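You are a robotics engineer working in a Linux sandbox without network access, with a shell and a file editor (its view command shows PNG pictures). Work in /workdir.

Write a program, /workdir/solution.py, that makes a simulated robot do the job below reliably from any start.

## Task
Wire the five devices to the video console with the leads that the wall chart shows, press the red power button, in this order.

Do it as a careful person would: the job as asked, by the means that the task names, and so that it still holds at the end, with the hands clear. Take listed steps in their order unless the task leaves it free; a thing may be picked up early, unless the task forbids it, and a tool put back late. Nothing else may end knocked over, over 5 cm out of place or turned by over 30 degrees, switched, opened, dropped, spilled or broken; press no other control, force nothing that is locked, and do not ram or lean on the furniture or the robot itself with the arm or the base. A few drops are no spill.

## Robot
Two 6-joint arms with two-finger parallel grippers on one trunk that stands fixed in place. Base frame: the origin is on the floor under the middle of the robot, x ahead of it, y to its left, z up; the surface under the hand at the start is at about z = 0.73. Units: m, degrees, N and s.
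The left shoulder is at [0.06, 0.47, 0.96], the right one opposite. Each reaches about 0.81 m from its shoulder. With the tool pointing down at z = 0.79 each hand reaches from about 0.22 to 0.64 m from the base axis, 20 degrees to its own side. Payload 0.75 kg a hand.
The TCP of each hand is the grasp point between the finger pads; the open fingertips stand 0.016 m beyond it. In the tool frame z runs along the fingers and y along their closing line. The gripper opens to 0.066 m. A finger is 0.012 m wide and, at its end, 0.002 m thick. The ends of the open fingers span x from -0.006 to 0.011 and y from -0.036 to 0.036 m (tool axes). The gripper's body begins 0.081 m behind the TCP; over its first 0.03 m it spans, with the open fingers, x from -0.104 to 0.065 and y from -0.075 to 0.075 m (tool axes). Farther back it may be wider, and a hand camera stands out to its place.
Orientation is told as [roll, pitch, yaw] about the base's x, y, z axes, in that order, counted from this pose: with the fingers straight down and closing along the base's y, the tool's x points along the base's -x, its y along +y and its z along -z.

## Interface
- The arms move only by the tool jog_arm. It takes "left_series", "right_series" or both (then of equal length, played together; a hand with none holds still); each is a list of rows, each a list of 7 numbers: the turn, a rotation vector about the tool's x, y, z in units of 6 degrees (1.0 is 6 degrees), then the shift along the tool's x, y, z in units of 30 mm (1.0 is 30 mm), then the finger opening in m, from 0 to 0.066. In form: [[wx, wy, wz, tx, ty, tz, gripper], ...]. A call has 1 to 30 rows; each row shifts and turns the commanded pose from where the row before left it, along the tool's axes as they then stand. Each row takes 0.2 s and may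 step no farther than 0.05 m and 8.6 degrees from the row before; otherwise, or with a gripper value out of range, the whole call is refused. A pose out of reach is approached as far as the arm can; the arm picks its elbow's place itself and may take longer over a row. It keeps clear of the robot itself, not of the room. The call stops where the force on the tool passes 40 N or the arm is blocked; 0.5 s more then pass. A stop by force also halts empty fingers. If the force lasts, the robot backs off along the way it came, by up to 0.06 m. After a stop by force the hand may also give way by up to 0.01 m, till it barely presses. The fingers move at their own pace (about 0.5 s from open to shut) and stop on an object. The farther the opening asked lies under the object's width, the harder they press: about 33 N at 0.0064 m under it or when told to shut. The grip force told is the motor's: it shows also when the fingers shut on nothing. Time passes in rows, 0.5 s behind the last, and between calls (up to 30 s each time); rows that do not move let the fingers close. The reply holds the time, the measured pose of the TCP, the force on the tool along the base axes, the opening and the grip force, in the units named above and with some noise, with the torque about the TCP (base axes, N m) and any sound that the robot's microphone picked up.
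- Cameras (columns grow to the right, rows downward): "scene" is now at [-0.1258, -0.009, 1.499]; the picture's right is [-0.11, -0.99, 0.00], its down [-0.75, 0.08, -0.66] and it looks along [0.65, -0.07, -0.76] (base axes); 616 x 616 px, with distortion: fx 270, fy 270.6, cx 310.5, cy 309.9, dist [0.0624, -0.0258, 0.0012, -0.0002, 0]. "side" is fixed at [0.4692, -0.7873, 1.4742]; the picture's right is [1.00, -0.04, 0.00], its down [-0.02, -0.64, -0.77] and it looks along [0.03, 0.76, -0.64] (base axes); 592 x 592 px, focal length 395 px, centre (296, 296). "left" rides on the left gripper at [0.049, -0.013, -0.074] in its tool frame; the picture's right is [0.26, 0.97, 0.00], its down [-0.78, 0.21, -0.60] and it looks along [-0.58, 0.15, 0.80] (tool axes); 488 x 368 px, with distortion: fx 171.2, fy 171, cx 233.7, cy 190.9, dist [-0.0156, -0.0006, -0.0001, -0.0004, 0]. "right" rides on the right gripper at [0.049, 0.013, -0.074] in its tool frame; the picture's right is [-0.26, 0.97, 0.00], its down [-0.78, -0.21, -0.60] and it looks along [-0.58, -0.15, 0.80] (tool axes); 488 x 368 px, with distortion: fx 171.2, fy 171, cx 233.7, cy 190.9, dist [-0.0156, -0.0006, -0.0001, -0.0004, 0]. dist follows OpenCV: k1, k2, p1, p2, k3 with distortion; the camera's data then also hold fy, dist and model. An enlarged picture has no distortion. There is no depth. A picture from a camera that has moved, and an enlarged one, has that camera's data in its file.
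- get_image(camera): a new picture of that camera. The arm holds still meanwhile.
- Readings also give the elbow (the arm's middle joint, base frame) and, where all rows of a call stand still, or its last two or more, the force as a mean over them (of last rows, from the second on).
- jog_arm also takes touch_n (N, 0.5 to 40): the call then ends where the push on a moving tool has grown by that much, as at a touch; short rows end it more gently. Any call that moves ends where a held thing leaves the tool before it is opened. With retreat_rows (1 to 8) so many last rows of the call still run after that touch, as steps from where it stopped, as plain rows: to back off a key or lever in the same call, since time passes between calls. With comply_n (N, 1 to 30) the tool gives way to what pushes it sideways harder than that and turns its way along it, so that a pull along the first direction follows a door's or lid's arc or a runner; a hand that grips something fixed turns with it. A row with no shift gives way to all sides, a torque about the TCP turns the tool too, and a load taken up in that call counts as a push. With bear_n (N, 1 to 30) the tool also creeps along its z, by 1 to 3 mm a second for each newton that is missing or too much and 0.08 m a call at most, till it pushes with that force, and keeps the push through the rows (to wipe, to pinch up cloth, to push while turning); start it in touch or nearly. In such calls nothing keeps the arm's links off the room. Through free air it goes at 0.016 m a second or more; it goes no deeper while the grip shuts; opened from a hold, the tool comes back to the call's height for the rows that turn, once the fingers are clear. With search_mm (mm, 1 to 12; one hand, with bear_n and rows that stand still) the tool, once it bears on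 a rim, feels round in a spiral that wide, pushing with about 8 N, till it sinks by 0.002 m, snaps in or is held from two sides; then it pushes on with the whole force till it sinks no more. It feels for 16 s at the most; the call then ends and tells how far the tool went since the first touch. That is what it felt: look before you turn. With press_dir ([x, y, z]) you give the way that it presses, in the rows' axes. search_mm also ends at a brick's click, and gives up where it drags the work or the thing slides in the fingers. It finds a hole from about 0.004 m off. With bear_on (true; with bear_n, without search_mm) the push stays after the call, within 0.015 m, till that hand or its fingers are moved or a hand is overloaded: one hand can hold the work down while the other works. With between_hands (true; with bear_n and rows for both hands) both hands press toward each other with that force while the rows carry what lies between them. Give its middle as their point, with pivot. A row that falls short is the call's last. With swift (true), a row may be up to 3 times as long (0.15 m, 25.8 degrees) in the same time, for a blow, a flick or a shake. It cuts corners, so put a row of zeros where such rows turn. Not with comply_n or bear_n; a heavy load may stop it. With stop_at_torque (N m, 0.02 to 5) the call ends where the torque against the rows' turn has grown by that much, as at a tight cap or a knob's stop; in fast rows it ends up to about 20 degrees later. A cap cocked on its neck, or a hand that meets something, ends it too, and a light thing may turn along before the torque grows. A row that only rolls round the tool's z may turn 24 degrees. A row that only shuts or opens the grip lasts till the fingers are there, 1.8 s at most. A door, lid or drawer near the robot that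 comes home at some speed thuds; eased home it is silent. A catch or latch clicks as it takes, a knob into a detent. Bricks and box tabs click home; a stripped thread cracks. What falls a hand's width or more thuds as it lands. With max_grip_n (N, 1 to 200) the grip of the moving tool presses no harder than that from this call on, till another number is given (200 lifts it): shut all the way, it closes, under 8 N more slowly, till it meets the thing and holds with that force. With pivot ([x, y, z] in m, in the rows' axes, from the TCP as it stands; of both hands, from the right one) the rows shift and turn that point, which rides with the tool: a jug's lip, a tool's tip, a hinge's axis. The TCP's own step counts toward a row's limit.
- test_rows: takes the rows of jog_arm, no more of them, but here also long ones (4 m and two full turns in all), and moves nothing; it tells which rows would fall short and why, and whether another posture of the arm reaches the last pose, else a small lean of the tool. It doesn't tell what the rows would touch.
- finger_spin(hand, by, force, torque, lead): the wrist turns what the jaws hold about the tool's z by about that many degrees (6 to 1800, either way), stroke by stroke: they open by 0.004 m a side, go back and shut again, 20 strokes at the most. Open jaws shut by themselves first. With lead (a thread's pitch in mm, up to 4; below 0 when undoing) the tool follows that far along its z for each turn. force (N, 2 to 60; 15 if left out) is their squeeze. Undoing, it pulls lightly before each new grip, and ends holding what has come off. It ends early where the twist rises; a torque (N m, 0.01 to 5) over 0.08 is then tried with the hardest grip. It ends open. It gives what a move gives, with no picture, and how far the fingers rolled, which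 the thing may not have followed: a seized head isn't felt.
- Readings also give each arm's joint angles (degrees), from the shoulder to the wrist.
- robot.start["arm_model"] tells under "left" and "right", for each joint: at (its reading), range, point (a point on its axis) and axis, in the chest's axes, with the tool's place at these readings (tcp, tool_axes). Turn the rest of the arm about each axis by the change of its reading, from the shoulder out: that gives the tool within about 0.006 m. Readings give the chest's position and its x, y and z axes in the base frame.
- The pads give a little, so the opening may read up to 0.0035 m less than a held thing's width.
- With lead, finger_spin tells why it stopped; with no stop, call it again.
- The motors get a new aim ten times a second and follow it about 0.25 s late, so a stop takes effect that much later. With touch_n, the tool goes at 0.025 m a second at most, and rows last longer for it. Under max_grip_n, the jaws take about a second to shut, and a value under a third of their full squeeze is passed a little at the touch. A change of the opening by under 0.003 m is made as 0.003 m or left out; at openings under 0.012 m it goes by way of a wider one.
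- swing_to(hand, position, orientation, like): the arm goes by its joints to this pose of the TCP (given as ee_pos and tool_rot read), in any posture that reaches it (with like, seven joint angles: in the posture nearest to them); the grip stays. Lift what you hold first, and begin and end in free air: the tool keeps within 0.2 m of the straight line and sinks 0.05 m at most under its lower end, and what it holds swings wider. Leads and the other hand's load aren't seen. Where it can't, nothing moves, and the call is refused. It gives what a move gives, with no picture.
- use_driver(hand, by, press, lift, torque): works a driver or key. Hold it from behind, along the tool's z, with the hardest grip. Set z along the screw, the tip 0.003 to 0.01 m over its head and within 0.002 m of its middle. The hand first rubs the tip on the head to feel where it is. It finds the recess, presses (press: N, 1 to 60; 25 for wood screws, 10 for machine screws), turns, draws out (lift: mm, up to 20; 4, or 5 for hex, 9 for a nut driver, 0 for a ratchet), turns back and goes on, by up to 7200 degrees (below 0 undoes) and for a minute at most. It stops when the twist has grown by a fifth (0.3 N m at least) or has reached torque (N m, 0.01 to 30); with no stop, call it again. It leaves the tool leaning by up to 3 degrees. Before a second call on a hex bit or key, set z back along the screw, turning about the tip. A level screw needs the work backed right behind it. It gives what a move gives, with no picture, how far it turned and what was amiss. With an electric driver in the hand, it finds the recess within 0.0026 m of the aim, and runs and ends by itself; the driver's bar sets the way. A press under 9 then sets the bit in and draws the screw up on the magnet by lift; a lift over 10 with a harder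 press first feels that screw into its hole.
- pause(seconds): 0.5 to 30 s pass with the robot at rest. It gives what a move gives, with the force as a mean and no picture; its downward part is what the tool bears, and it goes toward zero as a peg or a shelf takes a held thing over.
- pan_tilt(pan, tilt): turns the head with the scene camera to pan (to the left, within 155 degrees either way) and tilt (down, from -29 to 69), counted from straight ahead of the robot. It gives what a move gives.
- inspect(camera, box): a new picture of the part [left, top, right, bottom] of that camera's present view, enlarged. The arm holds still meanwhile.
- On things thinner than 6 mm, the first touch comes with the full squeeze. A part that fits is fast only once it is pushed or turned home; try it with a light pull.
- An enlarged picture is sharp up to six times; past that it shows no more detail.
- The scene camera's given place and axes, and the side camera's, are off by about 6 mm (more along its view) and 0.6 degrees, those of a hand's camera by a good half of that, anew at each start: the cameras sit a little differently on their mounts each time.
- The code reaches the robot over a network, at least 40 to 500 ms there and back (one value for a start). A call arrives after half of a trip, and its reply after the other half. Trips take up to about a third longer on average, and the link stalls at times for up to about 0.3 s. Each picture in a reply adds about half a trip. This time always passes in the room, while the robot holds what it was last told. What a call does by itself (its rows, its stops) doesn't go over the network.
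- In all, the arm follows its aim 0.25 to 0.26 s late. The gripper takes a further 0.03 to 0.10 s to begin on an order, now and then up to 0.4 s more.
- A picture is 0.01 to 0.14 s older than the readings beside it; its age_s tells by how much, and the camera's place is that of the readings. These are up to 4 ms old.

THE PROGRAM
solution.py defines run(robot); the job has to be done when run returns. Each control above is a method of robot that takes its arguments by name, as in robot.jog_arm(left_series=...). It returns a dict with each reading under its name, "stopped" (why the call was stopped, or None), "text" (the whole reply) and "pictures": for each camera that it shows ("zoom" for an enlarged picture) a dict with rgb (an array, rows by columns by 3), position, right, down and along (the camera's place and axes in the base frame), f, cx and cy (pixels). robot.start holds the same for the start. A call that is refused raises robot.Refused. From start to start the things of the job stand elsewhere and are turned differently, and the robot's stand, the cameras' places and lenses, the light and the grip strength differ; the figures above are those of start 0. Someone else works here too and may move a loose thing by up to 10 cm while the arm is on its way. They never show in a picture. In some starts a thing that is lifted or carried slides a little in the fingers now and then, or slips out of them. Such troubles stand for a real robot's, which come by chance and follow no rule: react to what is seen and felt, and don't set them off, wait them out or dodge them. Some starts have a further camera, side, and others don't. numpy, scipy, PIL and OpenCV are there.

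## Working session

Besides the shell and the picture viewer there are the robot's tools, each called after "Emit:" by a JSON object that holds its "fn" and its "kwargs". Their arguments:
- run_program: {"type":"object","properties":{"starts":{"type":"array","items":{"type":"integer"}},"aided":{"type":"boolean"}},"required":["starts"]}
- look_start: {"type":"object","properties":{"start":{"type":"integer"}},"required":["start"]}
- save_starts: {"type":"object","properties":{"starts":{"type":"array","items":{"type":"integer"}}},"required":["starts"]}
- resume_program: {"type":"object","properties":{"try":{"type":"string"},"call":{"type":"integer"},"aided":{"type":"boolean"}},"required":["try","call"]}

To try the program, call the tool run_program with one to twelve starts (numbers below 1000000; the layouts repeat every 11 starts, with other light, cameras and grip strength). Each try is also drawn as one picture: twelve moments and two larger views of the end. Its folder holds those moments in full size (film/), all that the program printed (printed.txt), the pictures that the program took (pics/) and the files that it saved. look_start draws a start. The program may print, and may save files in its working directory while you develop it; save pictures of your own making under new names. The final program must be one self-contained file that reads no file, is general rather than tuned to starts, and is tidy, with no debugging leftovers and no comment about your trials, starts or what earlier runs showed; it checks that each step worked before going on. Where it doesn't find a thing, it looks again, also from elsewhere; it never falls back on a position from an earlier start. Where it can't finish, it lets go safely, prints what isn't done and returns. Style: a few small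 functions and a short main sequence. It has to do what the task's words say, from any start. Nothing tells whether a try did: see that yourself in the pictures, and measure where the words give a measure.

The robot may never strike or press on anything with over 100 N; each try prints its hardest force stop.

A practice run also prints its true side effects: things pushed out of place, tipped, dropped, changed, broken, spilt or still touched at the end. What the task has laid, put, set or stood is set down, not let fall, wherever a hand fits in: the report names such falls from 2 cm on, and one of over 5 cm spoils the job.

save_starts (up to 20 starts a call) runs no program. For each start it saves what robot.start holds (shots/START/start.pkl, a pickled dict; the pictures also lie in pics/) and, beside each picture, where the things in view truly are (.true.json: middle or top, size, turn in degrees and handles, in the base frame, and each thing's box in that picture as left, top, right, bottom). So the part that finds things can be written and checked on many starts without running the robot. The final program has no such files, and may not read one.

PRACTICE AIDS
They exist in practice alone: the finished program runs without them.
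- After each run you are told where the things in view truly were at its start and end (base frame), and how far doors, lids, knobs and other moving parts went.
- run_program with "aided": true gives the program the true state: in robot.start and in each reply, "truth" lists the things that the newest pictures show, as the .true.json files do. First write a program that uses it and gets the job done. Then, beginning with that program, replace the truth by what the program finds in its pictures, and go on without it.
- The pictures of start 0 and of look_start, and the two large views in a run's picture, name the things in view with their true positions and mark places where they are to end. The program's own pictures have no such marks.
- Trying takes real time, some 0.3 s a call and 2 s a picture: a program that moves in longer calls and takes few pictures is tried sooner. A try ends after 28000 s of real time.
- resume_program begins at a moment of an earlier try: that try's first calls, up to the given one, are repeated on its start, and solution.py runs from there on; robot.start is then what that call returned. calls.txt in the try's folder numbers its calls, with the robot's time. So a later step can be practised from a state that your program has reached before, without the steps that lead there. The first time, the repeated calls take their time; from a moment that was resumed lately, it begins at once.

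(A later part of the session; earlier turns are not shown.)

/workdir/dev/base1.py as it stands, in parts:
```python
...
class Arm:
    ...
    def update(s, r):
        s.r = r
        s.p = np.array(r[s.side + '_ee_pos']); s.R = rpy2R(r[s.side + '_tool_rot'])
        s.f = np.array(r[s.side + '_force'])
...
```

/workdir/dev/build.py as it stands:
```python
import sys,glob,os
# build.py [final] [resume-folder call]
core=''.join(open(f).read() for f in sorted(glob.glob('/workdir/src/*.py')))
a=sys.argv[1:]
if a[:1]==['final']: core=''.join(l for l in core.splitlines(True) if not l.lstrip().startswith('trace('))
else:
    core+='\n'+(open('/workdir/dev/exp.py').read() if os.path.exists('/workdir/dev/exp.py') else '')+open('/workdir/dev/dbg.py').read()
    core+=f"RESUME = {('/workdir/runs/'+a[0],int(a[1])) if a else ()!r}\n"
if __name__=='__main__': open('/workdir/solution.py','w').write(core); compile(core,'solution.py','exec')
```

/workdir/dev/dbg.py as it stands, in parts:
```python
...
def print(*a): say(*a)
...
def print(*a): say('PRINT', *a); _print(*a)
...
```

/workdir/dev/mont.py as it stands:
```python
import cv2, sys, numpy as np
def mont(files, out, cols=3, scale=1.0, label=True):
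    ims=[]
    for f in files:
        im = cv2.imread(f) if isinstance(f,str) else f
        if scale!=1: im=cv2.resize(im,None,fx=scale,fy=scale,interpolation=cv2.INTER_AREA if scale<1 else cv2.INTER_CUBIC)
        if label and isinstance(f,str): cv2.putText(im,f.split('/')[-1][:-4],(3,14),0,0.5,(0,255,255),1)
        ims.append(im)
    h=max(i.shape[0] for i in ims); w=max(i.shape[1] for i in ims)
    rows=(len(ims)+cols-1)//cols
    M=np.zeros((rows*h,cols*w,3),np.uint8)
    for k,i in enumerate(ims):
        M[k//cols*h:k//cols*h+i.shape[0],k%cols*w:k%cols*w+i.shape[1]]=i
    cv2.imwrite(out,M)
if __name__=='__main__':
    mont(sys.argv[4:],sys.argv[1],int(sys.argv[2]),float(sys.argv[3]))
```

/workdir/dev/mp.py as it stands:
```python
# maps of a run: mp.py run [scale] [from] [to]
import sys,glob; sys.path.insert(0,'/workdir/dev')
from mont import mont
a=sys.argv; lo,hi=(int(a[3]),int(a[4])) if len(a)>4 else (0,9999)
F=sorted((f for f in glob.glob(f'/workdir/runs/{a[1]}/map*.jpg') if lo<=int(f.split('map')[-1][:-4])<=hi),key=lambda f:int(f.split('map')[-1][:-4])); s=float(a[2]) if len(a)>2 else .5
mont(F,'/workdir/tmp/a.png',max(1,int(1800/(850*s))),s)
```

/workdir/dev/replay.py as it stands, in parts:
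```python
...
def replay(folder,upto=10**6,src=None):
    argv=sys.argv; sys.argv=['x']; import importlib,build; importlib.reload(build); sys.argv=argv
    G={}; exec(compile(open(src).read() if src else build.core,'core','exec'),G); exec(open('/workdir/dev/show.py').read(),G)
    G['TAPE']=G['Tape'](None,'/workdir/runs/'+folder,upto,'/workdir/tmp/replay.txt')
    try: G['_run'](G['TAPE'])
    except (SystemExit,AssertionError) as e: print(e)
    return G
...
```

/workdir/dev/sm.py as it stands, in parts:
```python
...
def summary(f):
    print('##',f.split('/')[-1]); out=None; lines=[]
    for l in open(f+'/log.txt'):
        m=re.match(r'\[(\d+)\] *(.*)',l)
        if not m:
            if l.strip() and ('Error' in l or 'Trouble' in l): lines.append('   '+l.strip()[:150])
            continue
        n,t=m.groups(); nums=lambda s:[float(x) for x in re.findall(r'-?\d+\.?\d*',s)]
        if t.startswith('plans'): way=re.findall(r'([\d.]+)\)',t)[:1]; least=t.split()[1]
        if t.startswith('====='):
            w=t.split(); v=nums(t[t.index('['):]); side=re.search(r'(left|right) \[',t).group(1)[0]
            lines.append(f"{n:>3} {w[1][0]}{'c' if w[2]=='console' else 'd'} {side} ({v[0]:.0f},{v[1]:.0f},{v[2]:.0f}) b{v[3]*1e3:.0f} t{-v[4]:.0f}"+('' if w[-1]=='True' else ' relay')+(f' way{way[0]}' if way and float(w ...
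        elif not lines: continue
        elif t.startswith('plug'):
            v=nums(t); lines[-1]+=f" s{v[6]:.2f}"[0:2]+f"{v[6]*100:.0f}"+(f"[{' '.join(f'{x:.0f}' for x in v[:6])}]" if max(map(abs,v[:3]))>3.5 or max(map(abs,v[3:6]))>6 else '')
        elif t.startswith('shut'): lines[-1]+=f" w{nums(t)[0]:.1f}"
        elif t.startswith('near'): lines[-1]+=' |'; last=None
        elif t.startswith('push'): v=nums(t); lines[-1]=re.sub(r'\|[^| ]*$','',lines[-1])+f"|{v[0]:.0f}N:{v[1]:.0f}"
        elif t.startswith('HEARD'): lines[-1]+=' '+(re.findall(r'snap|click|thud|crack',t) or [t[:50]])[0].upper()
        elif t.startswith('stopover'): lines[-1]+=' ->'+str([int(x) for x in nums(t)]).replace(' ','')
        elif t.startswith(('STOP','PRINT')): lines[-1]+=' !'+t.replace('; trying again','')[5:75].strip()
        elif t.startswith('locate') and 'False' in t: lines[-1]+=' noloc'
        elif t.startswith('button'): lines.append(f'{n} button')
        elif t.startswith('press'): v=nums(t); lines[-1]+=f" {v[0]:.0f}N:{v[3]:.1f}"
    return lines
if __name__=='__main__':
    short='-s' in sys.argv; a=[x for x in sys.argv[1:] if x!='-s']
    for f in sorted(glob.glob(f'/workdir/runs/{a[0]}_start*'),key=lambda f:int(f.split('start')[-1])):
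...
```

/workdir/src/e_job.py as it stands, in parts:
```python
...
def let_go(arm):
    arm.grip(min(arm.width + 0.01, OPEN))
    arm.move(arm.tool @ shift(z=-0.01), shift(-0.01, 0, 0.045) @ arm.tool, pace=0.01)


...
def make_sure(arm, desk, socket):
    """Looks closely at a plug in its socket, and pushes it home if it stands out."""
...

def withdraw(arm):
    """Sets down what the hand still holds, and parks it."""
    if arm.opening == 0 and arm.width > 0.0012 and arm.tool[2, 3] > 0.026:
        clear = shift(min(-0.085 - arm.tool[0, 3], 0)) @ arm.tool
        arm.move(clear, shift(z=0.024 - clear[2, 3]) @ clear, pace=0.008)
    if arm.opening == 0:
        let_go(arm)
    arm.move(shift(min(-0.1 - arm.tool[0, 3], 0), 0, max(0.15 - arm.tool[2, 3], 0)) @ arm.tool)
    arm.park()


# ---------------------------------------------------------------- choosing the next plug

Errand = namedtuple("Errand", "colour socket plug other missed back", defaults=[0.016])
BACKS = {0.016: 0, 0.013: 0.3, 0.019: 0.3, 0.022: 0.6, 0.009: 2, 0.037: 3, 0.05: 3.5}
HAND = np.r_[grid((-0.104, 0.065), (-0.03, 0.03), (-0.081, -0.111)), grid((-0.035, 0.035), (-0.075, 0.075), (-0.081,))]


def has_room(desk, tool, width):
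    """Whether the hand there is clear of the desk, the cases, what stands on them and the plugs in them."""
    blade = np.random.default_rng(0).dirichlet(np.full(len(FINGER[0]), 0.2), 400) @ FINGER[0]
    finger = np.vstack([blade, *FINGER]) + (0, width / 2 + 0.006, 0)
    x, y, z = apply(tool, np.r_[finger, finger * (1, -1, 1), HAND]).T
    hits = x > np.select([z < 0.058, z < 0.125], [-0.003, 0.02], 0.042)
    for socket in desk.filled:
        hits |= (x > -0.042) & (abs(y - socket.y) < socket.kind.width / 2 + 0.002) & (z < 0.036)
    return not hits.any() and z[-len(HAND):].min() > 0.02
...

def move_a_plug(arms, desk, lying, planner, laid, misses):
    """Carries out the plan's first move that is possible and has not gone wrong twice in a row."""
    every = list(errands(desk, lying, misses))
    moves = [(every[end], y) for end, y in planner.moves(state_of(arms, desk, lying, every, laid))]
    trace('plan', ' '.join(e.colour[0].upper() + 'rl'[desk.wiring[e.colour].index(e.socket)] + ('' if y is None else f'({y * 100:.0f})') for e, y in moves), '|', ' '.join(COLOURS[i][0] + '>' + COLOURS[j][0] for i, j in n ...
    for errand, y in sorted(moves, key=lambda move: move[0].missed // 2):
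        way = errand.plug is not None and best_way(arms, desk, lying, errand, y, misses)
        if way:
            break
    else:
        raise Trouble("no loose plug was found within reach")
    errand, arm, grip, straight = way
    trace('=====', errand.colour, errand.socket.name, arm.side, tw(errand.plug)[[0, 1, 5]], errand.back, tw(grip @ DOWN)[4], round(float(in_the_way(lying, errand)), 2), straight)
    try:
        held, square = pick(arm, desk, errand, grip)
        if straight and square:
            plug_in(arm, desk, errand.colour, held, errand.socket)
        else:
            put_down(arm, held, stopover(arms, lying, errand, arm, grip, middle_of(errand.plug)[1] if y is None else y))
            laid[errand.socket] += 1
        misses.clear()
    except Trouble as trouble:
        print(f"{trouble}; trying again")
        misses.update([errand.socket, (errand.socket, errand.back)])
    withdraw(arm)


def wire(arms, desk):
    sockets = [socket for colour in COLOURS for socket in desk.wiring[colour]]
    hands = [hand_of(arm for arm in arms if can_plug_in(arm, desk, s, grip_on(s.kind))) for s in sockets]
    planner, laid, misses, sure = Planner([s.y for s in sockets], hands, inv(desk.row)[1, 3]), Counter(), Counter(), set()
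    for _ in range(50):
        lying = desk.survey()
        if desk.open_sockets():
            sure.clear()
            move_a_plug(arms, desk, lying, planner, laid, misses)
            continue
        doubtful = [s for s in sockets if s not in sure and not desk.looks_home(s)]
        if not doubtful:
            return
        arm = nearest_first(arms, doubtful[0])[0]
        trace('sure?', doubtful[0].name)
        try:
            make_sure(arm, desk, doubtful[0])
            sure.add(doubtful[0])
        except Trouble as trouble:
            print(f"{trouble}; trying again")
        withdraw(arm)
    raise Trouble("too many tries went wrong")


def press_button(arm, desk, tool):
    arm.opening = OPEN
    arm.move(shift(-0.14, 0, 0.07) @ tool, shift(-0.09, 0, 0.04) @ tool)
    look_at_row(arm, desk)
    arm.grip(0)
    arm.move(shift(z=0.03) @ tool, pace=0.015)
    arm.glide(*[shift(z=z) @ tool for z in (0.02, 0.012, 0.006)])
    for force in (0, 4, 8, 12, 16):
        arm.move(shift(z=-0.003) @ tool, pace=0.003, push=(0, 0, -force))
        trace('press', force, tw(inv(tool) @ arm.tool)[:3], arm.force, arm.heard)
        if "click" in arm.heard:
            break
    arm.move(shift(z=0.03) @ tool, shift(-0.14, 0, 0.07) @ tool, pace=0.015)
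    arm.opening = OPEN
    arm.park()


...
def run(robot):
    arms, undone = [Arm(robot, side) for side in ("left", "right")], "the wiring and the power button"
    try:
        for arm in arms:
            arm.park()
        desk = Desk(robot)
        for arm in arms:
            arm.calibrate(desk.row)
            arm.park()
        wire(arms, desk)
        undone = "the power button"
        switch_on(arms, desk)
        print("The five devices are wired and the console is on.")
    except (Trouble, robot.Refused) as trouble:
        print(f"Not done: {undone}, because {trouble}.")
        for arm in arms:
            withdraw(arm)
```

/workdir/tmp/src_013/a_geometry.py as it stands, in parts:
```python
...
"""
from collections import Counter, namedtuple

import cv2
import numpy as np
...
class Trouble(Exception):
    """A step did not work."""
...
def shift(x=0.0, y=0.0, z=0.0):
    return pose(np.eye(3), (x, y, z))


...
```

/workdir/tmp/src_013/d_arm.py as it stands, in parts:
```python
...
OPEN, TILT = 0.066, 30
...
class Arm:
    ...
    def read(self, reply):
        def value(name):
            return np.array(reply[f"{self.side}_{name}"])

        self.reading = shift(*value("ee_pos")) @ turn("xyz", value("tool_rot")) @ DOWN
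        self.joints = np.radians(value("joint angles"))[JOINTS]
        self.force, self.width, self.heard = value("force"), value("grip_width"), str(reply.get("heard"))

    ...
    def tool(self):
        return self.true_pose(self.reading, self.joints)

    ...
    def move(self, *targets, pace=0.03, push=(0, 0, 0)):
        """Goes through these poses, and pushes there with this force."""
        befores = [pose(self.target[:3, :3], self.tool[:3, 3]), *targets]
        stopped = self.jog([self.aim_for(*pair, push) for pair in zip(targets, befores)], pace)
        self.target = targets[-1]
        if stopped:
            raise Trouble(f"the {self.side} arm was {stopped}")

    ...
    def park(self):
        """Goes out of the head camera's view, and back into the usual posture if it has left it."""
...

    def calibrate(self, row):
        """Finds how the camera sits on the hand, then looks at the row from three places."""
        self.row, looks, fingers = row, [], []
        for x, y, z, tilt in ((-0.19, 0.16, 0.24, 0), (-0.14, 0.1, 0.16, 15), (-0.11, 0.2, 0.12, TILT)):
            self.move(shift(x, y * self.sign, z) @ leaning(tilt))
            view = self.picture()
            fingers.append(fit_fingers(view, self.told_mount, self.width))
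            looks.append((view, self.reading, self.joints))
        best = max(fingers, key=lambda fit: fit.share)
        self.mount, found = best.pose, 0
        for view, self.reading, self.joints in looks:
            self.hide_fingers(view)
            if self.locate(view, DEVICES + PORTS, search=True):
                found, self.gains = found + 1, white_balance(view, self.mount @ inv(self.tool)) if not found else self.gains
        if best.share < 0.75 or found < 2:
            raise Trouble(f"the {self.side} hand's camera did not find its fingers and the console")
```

```bash
cd /workdir; python3 - <<'E'
s=open('/workdir/src/e_job.py').read()
def sub(a,b,new):
    global s
    i=s.index(a); j=s.index(b,i) if b else len(s); s=s[:i]+new+s[j:]
def rep(a,b):
    global s
    assert a in s,a; s=s.replace(a,b)
sub('def withdraw(arm):','# ---------------------------------------------------------------- choosing','''def withdraw(arm):
    """Sets down what the hand still holds, and parks it."""
    with suppress(Trouble):
        if arm.opening == 0 and arm.width > 0.0012 and arm.tool[2, 3] > 0.026:
            clear = shift(min(-0.085 - arm.tool[0, 3], 0)) @ arm.tool
            arm.move(clear, shift(z=0.024 - clear[2, 3]) @ clear, pace=0.008)
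    with suppress(Trouble):
        if arm.opening == 0:
            let_go(arm)
    with suppress(Trouble):
        arm.move(shift(min(-0.1 - arm.tool[0, 3], 0), 0, max(0.15 - arm.tool[2, 3], 0)) @ arm.tool)
    arm.park()


@contextmanager
def attempt(arm):
    """A step that may go wrong. Either way the arm then lets go safely and parks."""
    try:
        yield
    except Trouble as trouble:
        print(f"A step went wrong: {trouble}.")
    finally:
        withdraw(arm)


''')
rep('''    try:
        held, square = pick''','''    misses.update([errand.socket, (errand.socket, errand.back)])
    with attempt(arm):
        held, square = pick''')
rep('''    except Trouble as trouble:
        print(f"{trouble}; trying again")
        misses.update([errand.socket, (errand.socket, errand.back)])
    withdraw(arm)
''','')
rep('''        try:
            make_sure(arm, desk, doubtful[0])
            sure.add(doubtful[0])
        except Trouble as trouble:
            print(f"{trouble}; trying again")
        withdraw(arm)
''','''        with attempt(arm):
            make_sure(arm, desk, doubtful[0])
            sure.add(doubtful[0])
''')
rep('''    arm.opening = OPEN
    arm.park()
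''','')
rep('''        press_button(arm, desk, tool)
''','''        with attempt(arm):
            press_button(arm, desk, tool)
''')
rep('''        for arm in arms:
            arm.calibrate(desk.row)
            arm.park()
''','''        for arm in arms:
            find_bearings(arm, desk)
''')
rep('''        for arm in arms:
            withdraw(arm)
''','')
rep('def move_a_plug(','''def find_bearings(arm, desk):
    for aside in (0, 0.05, -0.05):
        with attempt(arm):
            return arm.calibrate(desk.row, aside)
    raise Trouble(f"the {arm.side} hand could not find its bearings")


def move_a_plug(''')
open('/workdir/src/e_job.py','w').write(s)
s=open('/workdir/src/d_arm.py').read()
rep('def calibrate(self, row):','def calibrate(self, row, aside):'); rep('shift(x, y * self.sign, z)','shift(x, (y + aside) * self.sign, z)')
open('/workdir/src/d_arm.py','w').write(s)
s=open('/workdir/src/a_geometry.py').read()
rep('from collections import Counter, namedtuple\n','from collections import Counter, namedtuple\nfrom contextlib import contextmanager, suppress\n')
open('/workdir/src/a_geometry.py','w').write(s)
s=open('/workdir/dev/sm.py').read()
rep("        if t.startswith('plans'): way=re.findall(r'([\\d.]+)\\)',t)[:1]; least=t.split()[1]\n","        if t.startswith('cost'): cost=float(t.split()[1])\n        if t.startswith('plan '): plan=t[5:]\n        if t.startswith('=====') and '-p' in sys.argv: lines.append(f'      plan {cost:.1f} {plan}')\n")
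rep("""(f' way{way[0]}' if way and float(way[0])>0.02 else '')+('' if least=='0.65' else ' least'+least))""","""(f' way{v[5]}' if v[5]>0.02 else ''))""")
rep("        elif t.startswith('button')","        elif t.startswith('sure?'): lines.append(f'{n} !{t}')\n        elif t.startswith('depth'): lines[-1]+=f' depth{nums(t)[0]:.1f}'\n        elif t.startswith('home?'):\n            v=nums(t)\n            if 'home' not in lines[-1][:9]: lines.append(f'{n} home!')\n            lines[-1]+=f' {v[0]:.1f}/{v[5]:.0f}/{v[6]*100:.0f}'\n        elif t.startswith('lamp'): lines[-1]+=' '+t\n        elif t.startswith('button')")
rep("if x!='-s']","if x[0]!='-']"); rep("t.replace('; trying again','')","t.replace('A step went wrong: ','')")
open('/workdir/dev/sm.py','w').write(s)
E
cat > dev/t15.py <<'E'
import sys; sys.path.insert(0,'dev'); from replay import replay
G=replay(sys.argv[1]); print(open('/workdir/tmp/replay.txt').read()[-1500:])
E
time python3 dev/t15.py 013_start0 2>&1 | cut -c1-200; cat dev/exp.py
```

```text
tape diverged at call 15: get_image vs jog_arm
[12]   locate l True [-203  161  252] moved [-12.10  -3.52  14.98] [-0.38 -0.54 -2.55] share 0.96
[12]   locate l True [-156   95  173] moved [-3.38 -0.43 -3.78] [ 0.57 -0.31 -0.32] share 0.92
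[12]   locate l True [-127  193  134] moved [-2.89  0.55  0.21] [ 0.06  0.59 -0.56] share 0.98


real	0m4.310s
user	0m4.295s
sys	0m0.179s
```

```bash
cd /workdir; python3 dev/build.py; python3 -m pyflakes solution.py 2>/dev/null | head
```

```text
(no output)
```

Emit:
{"fn": "run_program", "kwargs": {"starts": [0,2,7,8], "aided": true}}

```text
start 0: the program ran to its end; ended at 978 s after 446 calls; force stops 0; side effects: none; picture: runs/014_start0/film.png
truly, at the start (base frame, m): yellow lead middle [0.317, -0.094, 0.732]; yellow plug middle [0.415, -0.008, 0.736], turned -64.0 degrees; yellow plug middle [0.446, -0.073, 0.736], turned -64.0 degrees; red lead middle [0.35, 0.24, 0.732]; red plug middle [0.462, 0.307, 0.735], turned -75.0 degrees; red plug middle [0.48, 0.237, 0.735], turned -75.0 degrees; green lead middle [0.345, 0.039, 0.732]; green plug middle [0.437, 0.134, 0.736], turned -59.0 degrees; green plug middle [0.473, 0.072, 0.736], turned -59.0 degrees; blue lead middle [0.295, -0.353, 0.732]; blue plug middle [0.398, -0.274, 0.735], turned -68.0 degrees; blue plug middle [0.424, -0.34, 0.735], turned -68.0 degrees; white lead middle [0.289, -0.223, 0.732]; white plug middle [0.382, -0.133, 0.735], turned -62.0 degrees; white plug middle [0.416, -0.196, 0.735], turned -62.0 degrees; red power button middle [0.591, -0.063, 0.789], slid to -0.0 (shut 0.0, open 0.003)
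truly, at the end (base frame, m): yellow lead middle [0.395, 0.155, 0.742]; yellow plug middle [0.511, 0.262, 0.758], turned -90.0 degrees; yellow plug middle [0.511, 0.051, 0.758], turned -90.0 degrees; red lead middle [0.387, 0.129, 0.744]; red plug middle [0.51, 0.175, 0.758], turned -90.0 degrees; red plug middle [0.51, 0.095, 0.758], turned -90.0 degrees; green lead middle [0.387, -0.096, 0.742]; green plug middle [0.513, -0.037, 0.758], turned -91.0 degrees; green plug middle [0.513, -0.148, 0.758], turned -90.0 degrees; blue lead middle [0.399, -0.116, 0.746]; blue plug middle [0.51, 0.007, 0.758], turned -90.0 degrees; blue plug middle [0.51, -0.237, 0.758], turned -90.0 degrees; white lead middle [0.401, -0.206, 0.742]; white plug middle [0.51, -0.081, 0.758], turned -90.0 degrees; white plug middle [0.511, -0.33, 0.758], turned -90.0 degrees; red power button middle [0.591, -0.063, 0.789], slid to -0.0 (shut 0.0, open 0.003)
truly, parts that move: red power button slides from 0 (shut) to 3 (open) mm: -0 at the start, -0 to 3 on the way, -0 at the end
The five devices are wired and the console is on.

start 2: the program ran to its end; ended at 974 s after 451 calls; force stops 0; side effects: none; picture: runs/014_start2/film.png
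truly, at the start (base frame, m): yellow lead middle [0.331, -0.034, 0.733]; yellow plug middle [0.453, 0.004, 0.736], turned -92.0 degrees; yellow plug middle [0.459, -0.069, 0.736], turned -92.0 degrees; red lead middle [0.344, 0.085, 0.732]; red plug middle [0.431, 0.177, 0.735], turned -62.0 degrees; red plug middle [0.473, 0.119, 0.735], turned -58.0 degrees; green lead middle [0.294, 0.031, 0.734]; green plug middle [0.374, 0.117, 0.736], turned -63.0 degrees; green plug middle [0.426, 0.085, 0.739], turned -56.0 degrees; blue lead middle [0.27, -0.341, 0.732]; blue plug middle [0.352, -0.239, 0.735], turned -55.0 degrees; blue plug middle [0.393, -0.298, 0.735], turned -55.0 degrees; white lead middle [0.327, -0.098, 0.733]; white plug middle [0.432, -0.029, 0.735], turned -78.0 degrees; white plug middle [0.463, -0.103, 0.735], turned -80.0 degrees; red power button middle [0.591, -0.063, 0.789], slid to -0.0 (shut 0.0, open 0.003)
truly, at the end (base frame, m): yellow lead middle [0.395, 0.157, 0.744]; yellow plug middle [0.511, 0.262, 0.758], turned -90.0 degrees; yellow plug middle [0.511, 0.051, 0.758], turned -90.0 degrees; red lead middle [0.388, 0.124, 0.742]; red plug middle [0.51, 0.175, 0.758], turned -90.0 degrees; red plug middle [0.51, 0.095, 0.758], turned -90.0 degrees; green lead middle [0.387, -0.095, 0.742]; green plug middle [0.513, -0.037, 0.758], turned -90.0 degrees; green plug middle [0.513, -0.148, 0.758], turned -90.0 degrees; blue lead middle [0.399, -0.116, 0.745]; blue plug middle [0.51, 0.007, 0.758], turned -90.0 degrees; blue plug middle [0.51, -0.237, 0.758], turned -90.0 degrees; white lead middle [0.4, -0.207, 0.743]; white plug middle [0.51, -0.081, 0.758], turned -90.0 degrees; white plug middle [0.51, -0.33, 0.758], turned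 -90.0 degrees; red power button middle [0.591, -0.063, 0.789], slid to -0.0 (shut 0.0, open 0.003)
truly, parts that move: red power button slides from 0 (shut) to 3 (open) mm: -0 at the start, -0 to 2.4 on the way, -0 at the end
A step went wrong: the blue plug has shifted in the fingers.
The five devices are wired and the console is on.

start 7: the program ran to its end; ended at 1038 s after 513 calls; force stops 0; side effects: none; picture: runs/014_start7/film.png
truly, at the start (base frame, m): yellow lead middle [0.336, -0.038, 0.733]; yellow plug middle [0.449, 0.023, 0.736], turned -78.0 degrees; yellow plug middle [0.464, -0.047, 0.736], turned -78.0 degrees; red lead middle [0.295, 0.329, 0.732]; red plug middle [0.425, 0.326, 0.735], turned -107.0 degrees; red plug middle [0.404, 0.257, 0.735], turned -107.0 degrees; green lead middle [0.336, 0.093, 0.732]; green plug middle [0.435, 0.181, 0.736], turned -64.0 degrees; green plug middle [0.467, 0.116, 0.736], turned -64.0 degrees; blue lead middle [0.279, -0.316, 0.732]; blue plug middle [0.366, -0.22, 0.735], turned -58.0 degrees; blue plug middle [0.404, -0.281, 0.735], turned -58.0 degrees; white lead middle [0.279, -0.151, 0.732]; white plug middle [0.376, -0.063, 0.735], turned -64.0 degrees; white plug middle [0.408, -0.128, 0.735], turned -64.0 degrees; red power button middle [0.591, -0.013, 0.789], slid to -0.0 (shut 0.0, open 0.003)
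truly, at the end (base frame, m): yellow lead middle [0.395, 0.207, 0.745]; yellow plug middle [0.511, 0.312, 0.758], turned -90.0 degrees; yellow plug middle [0.511, 0.101, 0.758], turned -89.0 degrees; red lead middle [0.387, 0.19, 0.741]; red plug middle [0.51, 0.225, 0.758], turned -90.0 degrees; red plug middle [0.51, 0.145, 0.757], turned -90.0 degrees; green lead middle [0.387, -0.048, 0.742]; green plug middle [0.513, 0.013, 0.758], turned -90.0 degrees; green plug middle [0.513, -0.098, 0.758], turned -90.0 degrees; blue lead middle [0.399, -0.066, 0.747]; blue plug middle [0.51, 0.057, 0.759], turned -90.0 degrees; blue plug middle [0.51, -0.187, 0.758], turned -90.0 degrees; white lead middle [0.401, -0.155, 0.742]; white plug middle [0.51, -0.031, 0.758], turned -90.0 degrees; white plug middle [0.51, -0.28, 0.757], turned -90.0 degrees; red power button middle [0.591, -0.013, 0.789], slid to -0.0 (shut 0.0, open 0.003)
truly, parts that move: red power button slides from 0 (shut) to 3 (open) mm: -0 at the start, -0 to 2.8 on the way, -0 at the end
The five devices are wired and the console is on.

start 8: the program ran to its end; ended at 1082 s after 531 calls; force stops 0; side effects: none; picture: runs/014_start8/film.png
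truly, at the start (base frame, m): yellow lead middle [0.354, -0.071, 0.733]; yellow plug middle [0.476, -0.028, 0.736], turned -86.0 degrees; yellow plug middle [0.481, -0.1, 0.736], turned -86.0 degrees; red lead middle [0.355, 0.19, 0.732]; red plug middle [0.48, 0.224, 0.735], turned -91.0 degrees; red plug middle [0.479, 0.152, 0.735], turned -91.0 degrees; green lead middle [0.281, -0.028, 0.732]; green plug middle [0.411, 0.0, 0.736], turned -94.0 degrees; green plug middle [0.406, -0.072, 0.736], turned -94.0 degrees; blue lead middle [0.336, -0.31, 0.733]; blue plug middle [0.459, -0.351, 0.735], turned -118.0 degrees; blue plug middle [0.42, -0.41, 0.735], turned -126.0 degrees; white lead middle [0.278, -0.262, 0.733]; white plug middle [0.385, -0.182, 0.735], turned -66.0 degrees; white plug middle [0.4, -0.241, 0.736], turned -59.0 degrees; red power button middle [0.591, -0.113, 0.789], slid to -0.0 (shut 0.0, open 0.003)
truly, at the end (base frame, m): yellow lead middle [0.395, 0.104, 0.746]; yellow plug middle [0.51, 0.212, 0.759], turned -89.0 degrees; yellow plug middle [0.511, 0.001, 0.758], turned -90.0 degrees; red lead middle [0.387, 0.093, 0.742]; red plug middle [0.51, 0.125, 0.758], turned -90.0 degrees; red plug middle [0.51, 0.045, 0.758], turned -90.0 degrees; green lead middle [0.387, -0.144, 0.741]; green plug middle [0.513, -0.087, 0.758], turned -90.0 degrees; green plug middle [0.513, -0.198, 0.758], turned -90.0 degrees; blue lead middle [0.401, -0.172, 0.744]; blue plug middle [0.51, -0.043, 0.758], turned -90.0 degrees; blue plug middle [0.51, -0.287, 0.758], turned -90.0 degrees; white lead middle [0.401, -0.255, 0.742]; white plug middle [0.51, -0.131, 0.758], turned -90.0 degrees; white plug middle [0.51, -0.38, 0.758], turned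 -90.0 degrees; red power button middle [0.591, -0.113, 0.789], slid to -0.0 (shut 0.0, open 0.003)
truly, parts that move: red power button slides from 0 (shut) to 3 (open) mm: -0 at the start, -0 to 3 on the way, -0 at the end
A step went wrong: the yellow plug was not gripped.
A step went wrong: the yellow plug was not gripped.
A step went wrong: the yellow plug was not gripped.
The five devices are wired and the console is on.
```

```bash
cd /workdir; python3 dev/sm.py 014 | cut -c1-200
```

```text
## 014_start0
 24 yd l (-95,-9,25) b16 t30 relay s95 w10.6 ->[-160,36,24]
 42 yd l (-158,39,26) b16 t30 relay s95 w10.6 ->[-85,175,24]
 60 gd r (-39,72,30) b16 t30 relay s100 w10.6 ->[-85,-40,-24]
 78 gc l (-73,134,26) b16 t30 relay s81 w10.6 ->[-85,13,0]
 96 yc l (-84,-77,-25) b16 t30 s100 w10.6 s81 |15N:6 SNAP|20N:12
124 rc l (-30,234,15) b16 t30 s100 w19.2 s91 |15N:5 SNAP|20N:11
152 wc r (-126,-133,26) b16 t30 s99 w15.0 s59 |20N:6 SNAP|24N:10
181 yd l (-82,176,28) b16 t30 s98 w10.2 s83 |15N:7 SNAP|20N:11
209 bc r (-112,-275,20) b16 t17 relay s90 w18.9 ->[-85,-178,-12]
227 rd l (-49,306,34) b16 t30 s100 w18.9 s90 |15N:6 SNAP|20N:10
255 wd r (-78,-220,-24) b16 t30 relay s100 w15.0 ->[-85,-306,-24]
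273 bd r (-82,-349,-18) b16 t30 s82 w18.9 s91 |10N:6 SNAP|15N:9
300 wd r (-80,-311,-34) b16 t30 s99[-4 0 1 0 0 0] w15.0 s71 |10N:5 SNAP|15N:9
327 bc r (-68,-157,38) b16 t26 relay s100 w18.9 ->[-85,-182,12]
345 gd r (-80,-38,-14) b16 t30 s92 w10.2 s79 |15N:11 SNAP|20N:15
373 gc r (-76,20,25) b16 t30 s99 w10.6 s75 |15N:10 SNAP|20N:15
401 bc r (-82,-183,12) b16 t30 s100 w18.9 s92 |15N:5 SNAP|20N:9
429 home! 0.1/-0/84 0.1/-0/78 0.7/-0/100 0.7/-1/84 0.2/-0/100 0.2/-1/100 -0.7/0/78 0.2/0/100 0.4/0/97 0.2/-0/100
430 button w0.0 0N:1.6 CLICK 4N:3.0 lamp 101 !The five devices are wired and the console is on.
   errands 17 snaps 10 pressed
## 014_start2
 24 bc r (-160,-239,33) b16 t17 relay s66 w19.2 ->[-85,-183,12]
 42 bd r (-110,-305,2) b16 t30 s77 w19.4 s65[3 -0 4 0 -2 2] |15N:2 s69 |15N:6 SNAP|20N:10
 82 wd r (-46,-108,10) b16 t30 s97[-4 -1 2 0 0 0] w14.9 s63 |15N:5 SNAP|20N:9
110 wc r (-83,-34,52) b16 t30 relay s91[-6 2 1 0 1 1] w14.9 ->[-70,-290,0]
128 gd r (-83,86,31) b16 t30 s100[-5 1 4 -0 -6 4] w10.3 s79 |15N:11 SNAP|20N:16
156 yd l (-55,-4,-0) b16 t30 relay s96[-5 0 2 -0 0 1] w10.8 ->[-70,62,24]
174 yc r (-49,-76,1) b16 t30 relay s99 w10.6 ->[-85,5,0]
192 yd l (-67,61,23) b16 t30 s96 w10.6 s81 |20N:6 SNAP|24N:10
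221 gc r (-136,131,68) b16 t30 s99 w10.6 s81 |20N:12 SNAP|24N:16
250 yc l (-78,-7,-44) b16 t30 s96 w10.3 s74 |15N:6 SNAP|20N:11
278 bc r (-72,-175,6) b19 t30 s80 w19.0 s78[1 0 6 0 -17 1] !the blue plug has shifted in the fingers.
298 bc r (-58,8,31) b16 t30 s79 w19.0 s73 |15N:1 s73 |15N:6 SNAP|20N:11
338 wc r (-64,-288,4) b16 t30 s98[-5 1 1 0 -0 2] w14.9 s60 |15N:4 SNAP|20N:9
366 rc l (-42,116,30) b16 t30 s82 w19.0 s90 |15N:5 SNAP|20N:10
394 rd l (-84,173,14) b16 t30 s81 w19.2 s77 |15N:0 s77 |15N:5 SNAP|20N:9
434 home! 0.1/-1/88 0.1/-1/75 0.6/-1/96 0.6/-1/96 0.1/1/100 0.1/-1/100 0.0/2/75 0.2/-0/100 -0.1/3/67 0.0/0/100
435 button w0.0 0N:0.7 CLICK 4N:1.1 lamp 100 !The five devices are wired and the console is on.
   errands 15 snaps 10 pressed
## 014_start7
 24 yd l (-60,-31,12) b16 t30 relay s100 w10.9 ->[-70,16,24]
 42 yc r (-45,-101,12) b16 t30 relay s96 w10.6 ->[-100,-21,0]
 60 gd l (-43,66,26) b16 t30 relay s83[-4 -0 -0 0 -0 -0] w10.6 ->[-70,-57,0]
 78 wc r (-133,-114,25) b16 t30 s97[-4 2 2 0 -0 1] w15.0 s58 |15N:4 SNAP|20N:9
106 gd r (-68,-56,-1) b16 t30 s99 w10.6 s81 |15N:1 s82 |15N:9 SNAP|20N:15
146 gc l (-83,129,50) b16 t30 s81 w10.9 s76 |20N:12 SNAP|24N:16
175 rc l (-106,196,-15) b16 t30 s91 w19.0 s91 |15N:2 s91 |15N:1 s90 |15N:2 s88 |15N:5 SNAP|20N:10
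239 rd l (-82,273,30) b16 t30 s81 w19.0 s94 |15N:1 s95 |10N:5 SNAP|15N:10
278 yd l (-69,16,22) b16 t30 s97 w10.6 s77 |15N:6 SNAP|20N:10
306 bd r (-107,-331,30) b16 t17 relay s98[-4 1 1 -3 -1 2] w19.5 ->[-85,-363,-24]
324 yc l (-84,-21,-46) b16 t30 s96 w10.9 s80 |15N:7 SNAP|20N:11
352 bc r (-145,-269,28) b16 t17 relay s97 w19.5 ->[-100,-7,12]
370 wd r (-84,-207,-32) b16 t30 relay s99[-5 -1 2 0 -0 -1] w15.0 ->[-70,-290,-24]
388 bd r (-91,-350,-58) b16 t30 s100 w19.0 s77 |15N:5 SNAP|20N:9
416 bc l (-101,-2,47) b16 t30 s100 w19.0 s94 |15N:1 s90 |15N:1 s89 |20N:6 SNAP|24N:10
469 wd r (-67,-297,-38) b16 t30 s99[-5 -0 1 0 0 -1] w15.0 s59 |10N:3 SNAP|15N:7
496 home! -0.1/0/78 0.2/0/81 0.7/0/100 0.8/-1/84 0.4/-0/100 0.2/-1/100 0.1/-0/75 0.3/-1/100 -0.2/-0/87 0.3/-0/100
497 button w0.0 0N:0.9 CLICK 4N:2.6 lamp 102 !The five devices are wired and the console is on.
   errands 16 snaps 10 pressed
## 014_start8
 24 rc l (-31,195,-0) b16 t30 s100 w19.1 s76 |15N:6 SNAP|20N:11
 52 rd l (-30,269,12) b16 t30 s100 w18.9 s80 |20N:5 SNAP|24N:11
 81 wc r (-124,-134,23) b16 t30 s100[-4 2 1 -0 -0 1] w14.9 s65 |15N:1 s67 |20N:7 SNAP|24N:10
122 wd r (-93,-240,-4) b16 t30 relay s100 w14.9 ->[-85,-196,-24]
140 wd r (-74,-193,-2) b16 t30 relay s99 w14.9 ->[-85,-160,-12]
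158 bc r (-56,-314,-46) b16 t30 relay s100 w19.1 ->[-85,-197,0]
176 yd l (-33,16,4) b16 t30 relay s99 w0.0 !the yellow plug was not gripped.
190 yd l (-34,17,4) b13 t30 relay s98 w0.0 !the yellow plug was not gripped.
205 gc r (-101,42,-4) b16 t30 relay s87 w10.6 ->[-85,48,12]
223 bd r (-132,-327,-48) b16 t30 s100 w18.7 s90 |15N:1 s89 |15N:7 SNAP|20N:10
263 yd l (-34,17,4) b16 t30 relay s99 w0.0 !the yellow plug was not gripped.
277 yd l (-43,18,1) b13 t30 relay s99 w10.3 ->[-85,198,0]
295 wd r (-51,-177,-2) b16 t30 s99 w14.9 s75 |15N:7 SNAP|20N:10
323 gc r (-83,48,7) b16 t30 relay s98 w10.6 ->[-85,24,0]
341 yc r (-28,-59,-15) b16 t30 s99 w10.3 s81 |20N:9 SNAP|24N:12
370 yd l (-83,204,25) b16 t30 s100 w10.6 s84 |24N:10 SNAP|24N:11
400 gd r (-103,-20,-2) b16 t30 s99 w10.6 s84 |15N:10 SNAP|20N:16
428 gc r (-82,29,28) b16 t30 s100 w10.6 s85 |15N:11 SNAP|20N:15
456 bc r (-11,-202,7) b37 t30 s100[-3 0 -0 0 8 -2] w5.7 ->[-85,-203,0]
474 bc r (-70,-190,8) b16 t30 s100[-4 1 -0 0 11 -2] w18.7 s85 |15N:1 s85 |15N:5 SNAP|20N:10
514 home! 0.0/-0/100 0.0/-1/81 0.5/-0/100 0.7/-2/84 0.1/-0/100 0.3/-1/100 0.1/-1/81 0.1/-0/100 0.3/-0/93 0.2/0/100
515 button w0.0 0N:0.9 CLICK 4N:2.2 lamp 104 !The five devices are wired and the console is on.
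   errands 20 snaps 10 pressed
```

View /workdir/runs/014_start0/film.png

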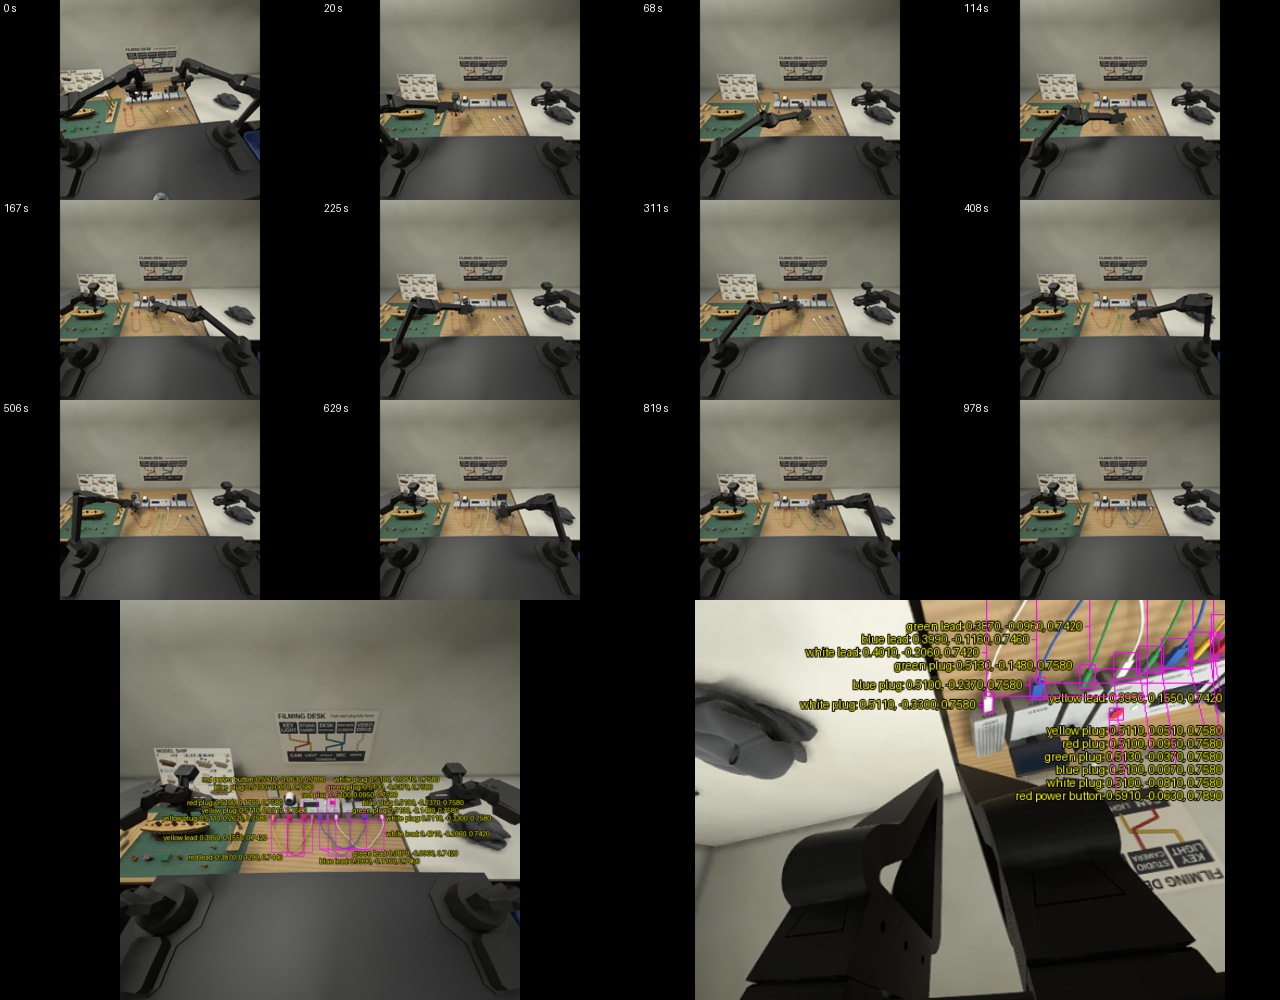

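```bash
cd /workdir; python3 dev/mont.py tmp/b.png 4 0.6 $(for s in 0 2 7 8; do ls runs/014_start$s/pics/*.png | sort -t/ -k4 -n | tail -1; done); python3 dev/mp.py 014_start8 0.5; python3 dev/sm.py 014 8 -p | grep plan | cut -c1-150
```

```text
      plan 11.2 Rr Rl Yl(20) Wl Wr(-16) Bl(-20) Br Wr Gl(2) Yr Gr Gl Yl Bl | y>g w>b
      plan 10.9 Rl Yl(20) Wl Wr(-16) Bl(-20) Br Wr Gl(2) Yr Gr Gl Yl Bl | y>g w>b
      plan 10.8 Wl Yl(20) Gl(2) Yr Wr(-16) Bl(-20) Br Wr Gr Yl Gl Bl | y>g w>b
      plan 7.2 Wr(-19) Yl(20) Bl(-15) Wr Gl(2) Yr Yl Bl(-18) Gr Br Gl Bl | y>g w>b
      plan 11.4 Wr(-16) Bl(-20) Yl(20) Br Wr Gl(2) Yr Gr Yl Gl Bl | y>g w>b
      plan 9.7 Bl(-20) Yl(20) Br Wr Gl(2) Yr Gr Yl Gl Bl | y>g w>b
      plan 9.0 Yl(20) Br Wr Gl(2) Yr Gr Yl Gl Bl | y>g w>y w>b
      plan 9.0 Yl(20) Gl(2) Yr Br Wr Gr Gl Yl Bl | y>g w>y w>b
      plan 9.0 Yl(20) Gl(2) Yr Br Wr Gr Gl Yl Bl | y>g w>y w>b
      plan 9.5 Br Yl(20) Gl(2) Yr Wr Gr Gl Bl Yl | y>g w>y w>b
      plan 8.9 Yl(20) Wr Gl(2) Yr Gr Gl Bl Yl | y>g w>y w>b
      plan 8.9 Yl(20) Wr Gl(2) Yr Gr Gl Bl Yl | y>g w>y w>b
      plan 7.3 Wr Gl(2) Yr Yl Gr Gl Bl | y>r y>g w>b
      plan 7.0 Gl(2) Yr Yl Gr Gl Bl | y>r y>g w>b
      plan 4.8 Yr Yl Gr Gl Bl | y>r y>g w>b
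      plan 5.5 Yl Gr Gl Bl | y>r y>g w>b
      plan 4.6 Gr Gl Bl | y>r w>b
      plan 4.5 Gl Bl | y>r g>w w>b
      plan 4.4 Bl | y>r g>w w>b
      plan 4.4 Bl | y>r g>w w>b
```

View /workdir/tmp/b.png

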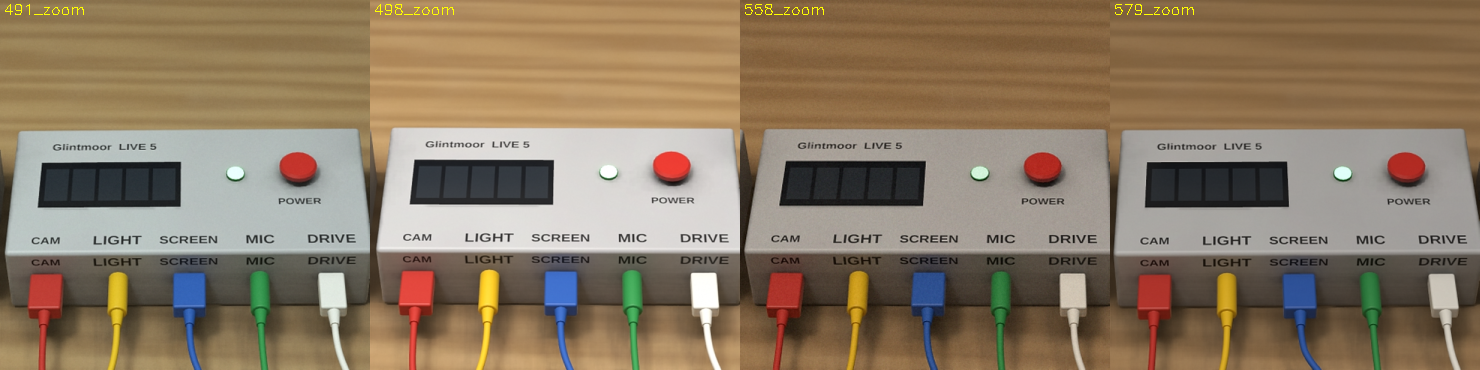

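View /workdir/tmp/a.png

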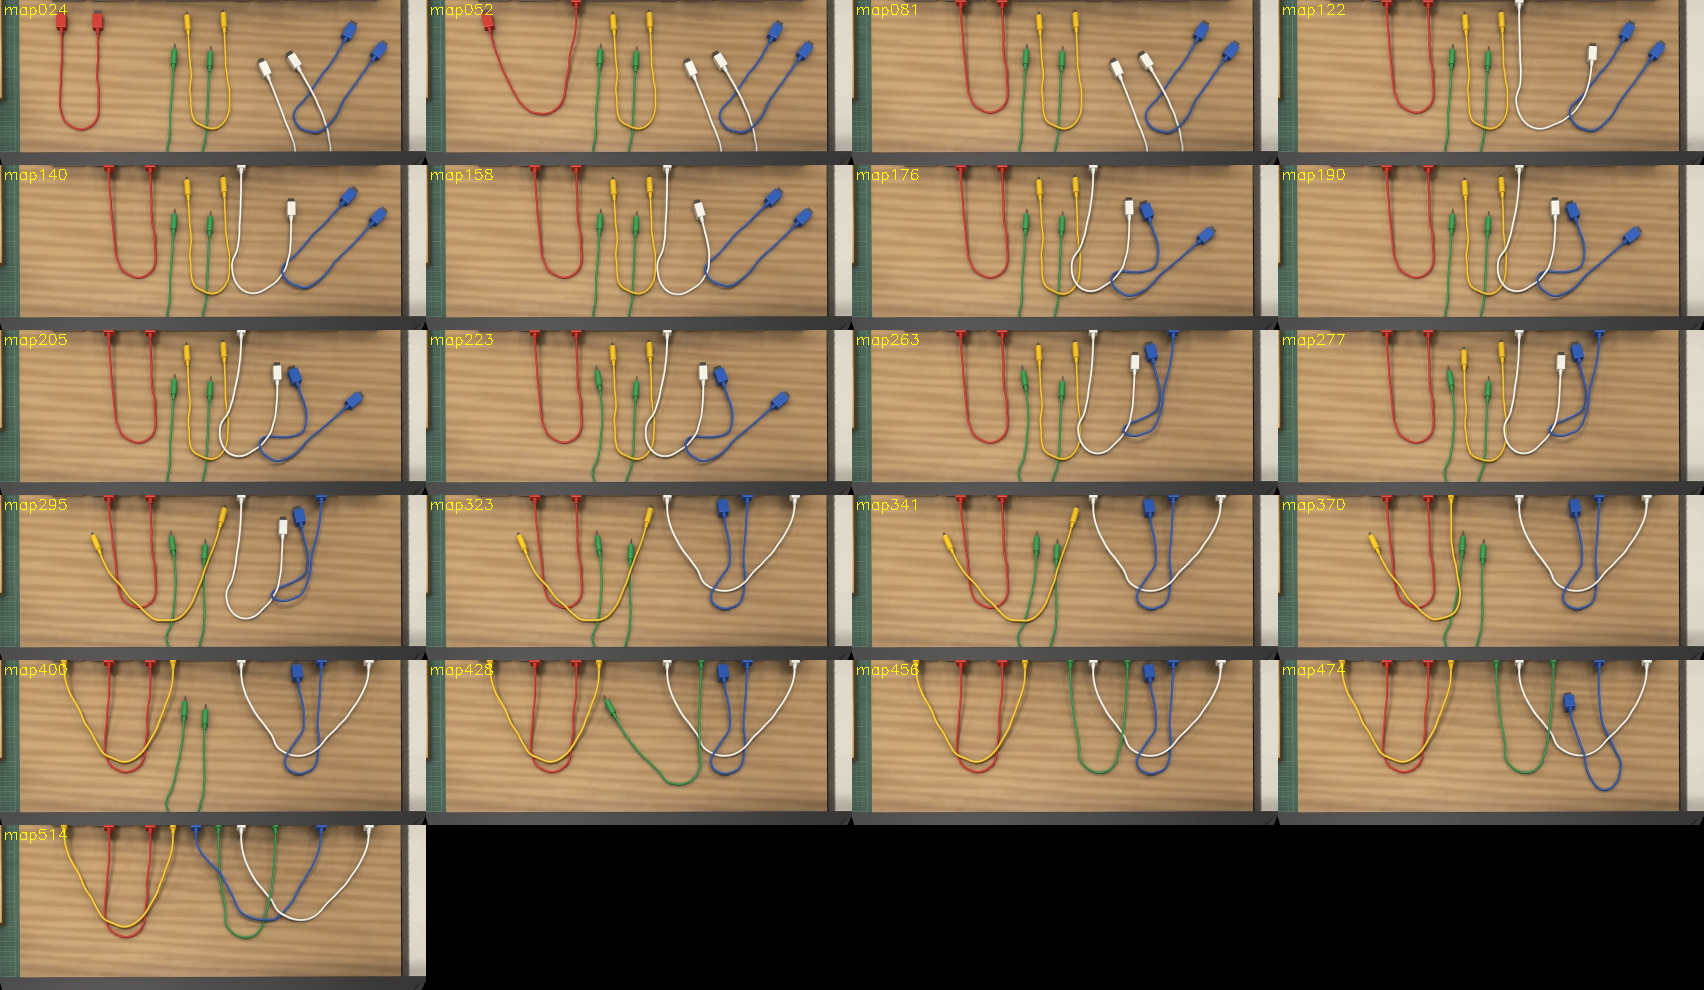

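```bash
cd /workdir; F=$(ls runs/014_start0/pics/*zoom.png | sort -t/ -k4 -n); python3 dev/mont.py tmp/b.png 3 1 $(echo "$F" | sed -n 2p) $(echo "$F" | tail -5 | head -2)
```

```text
(no output)
```

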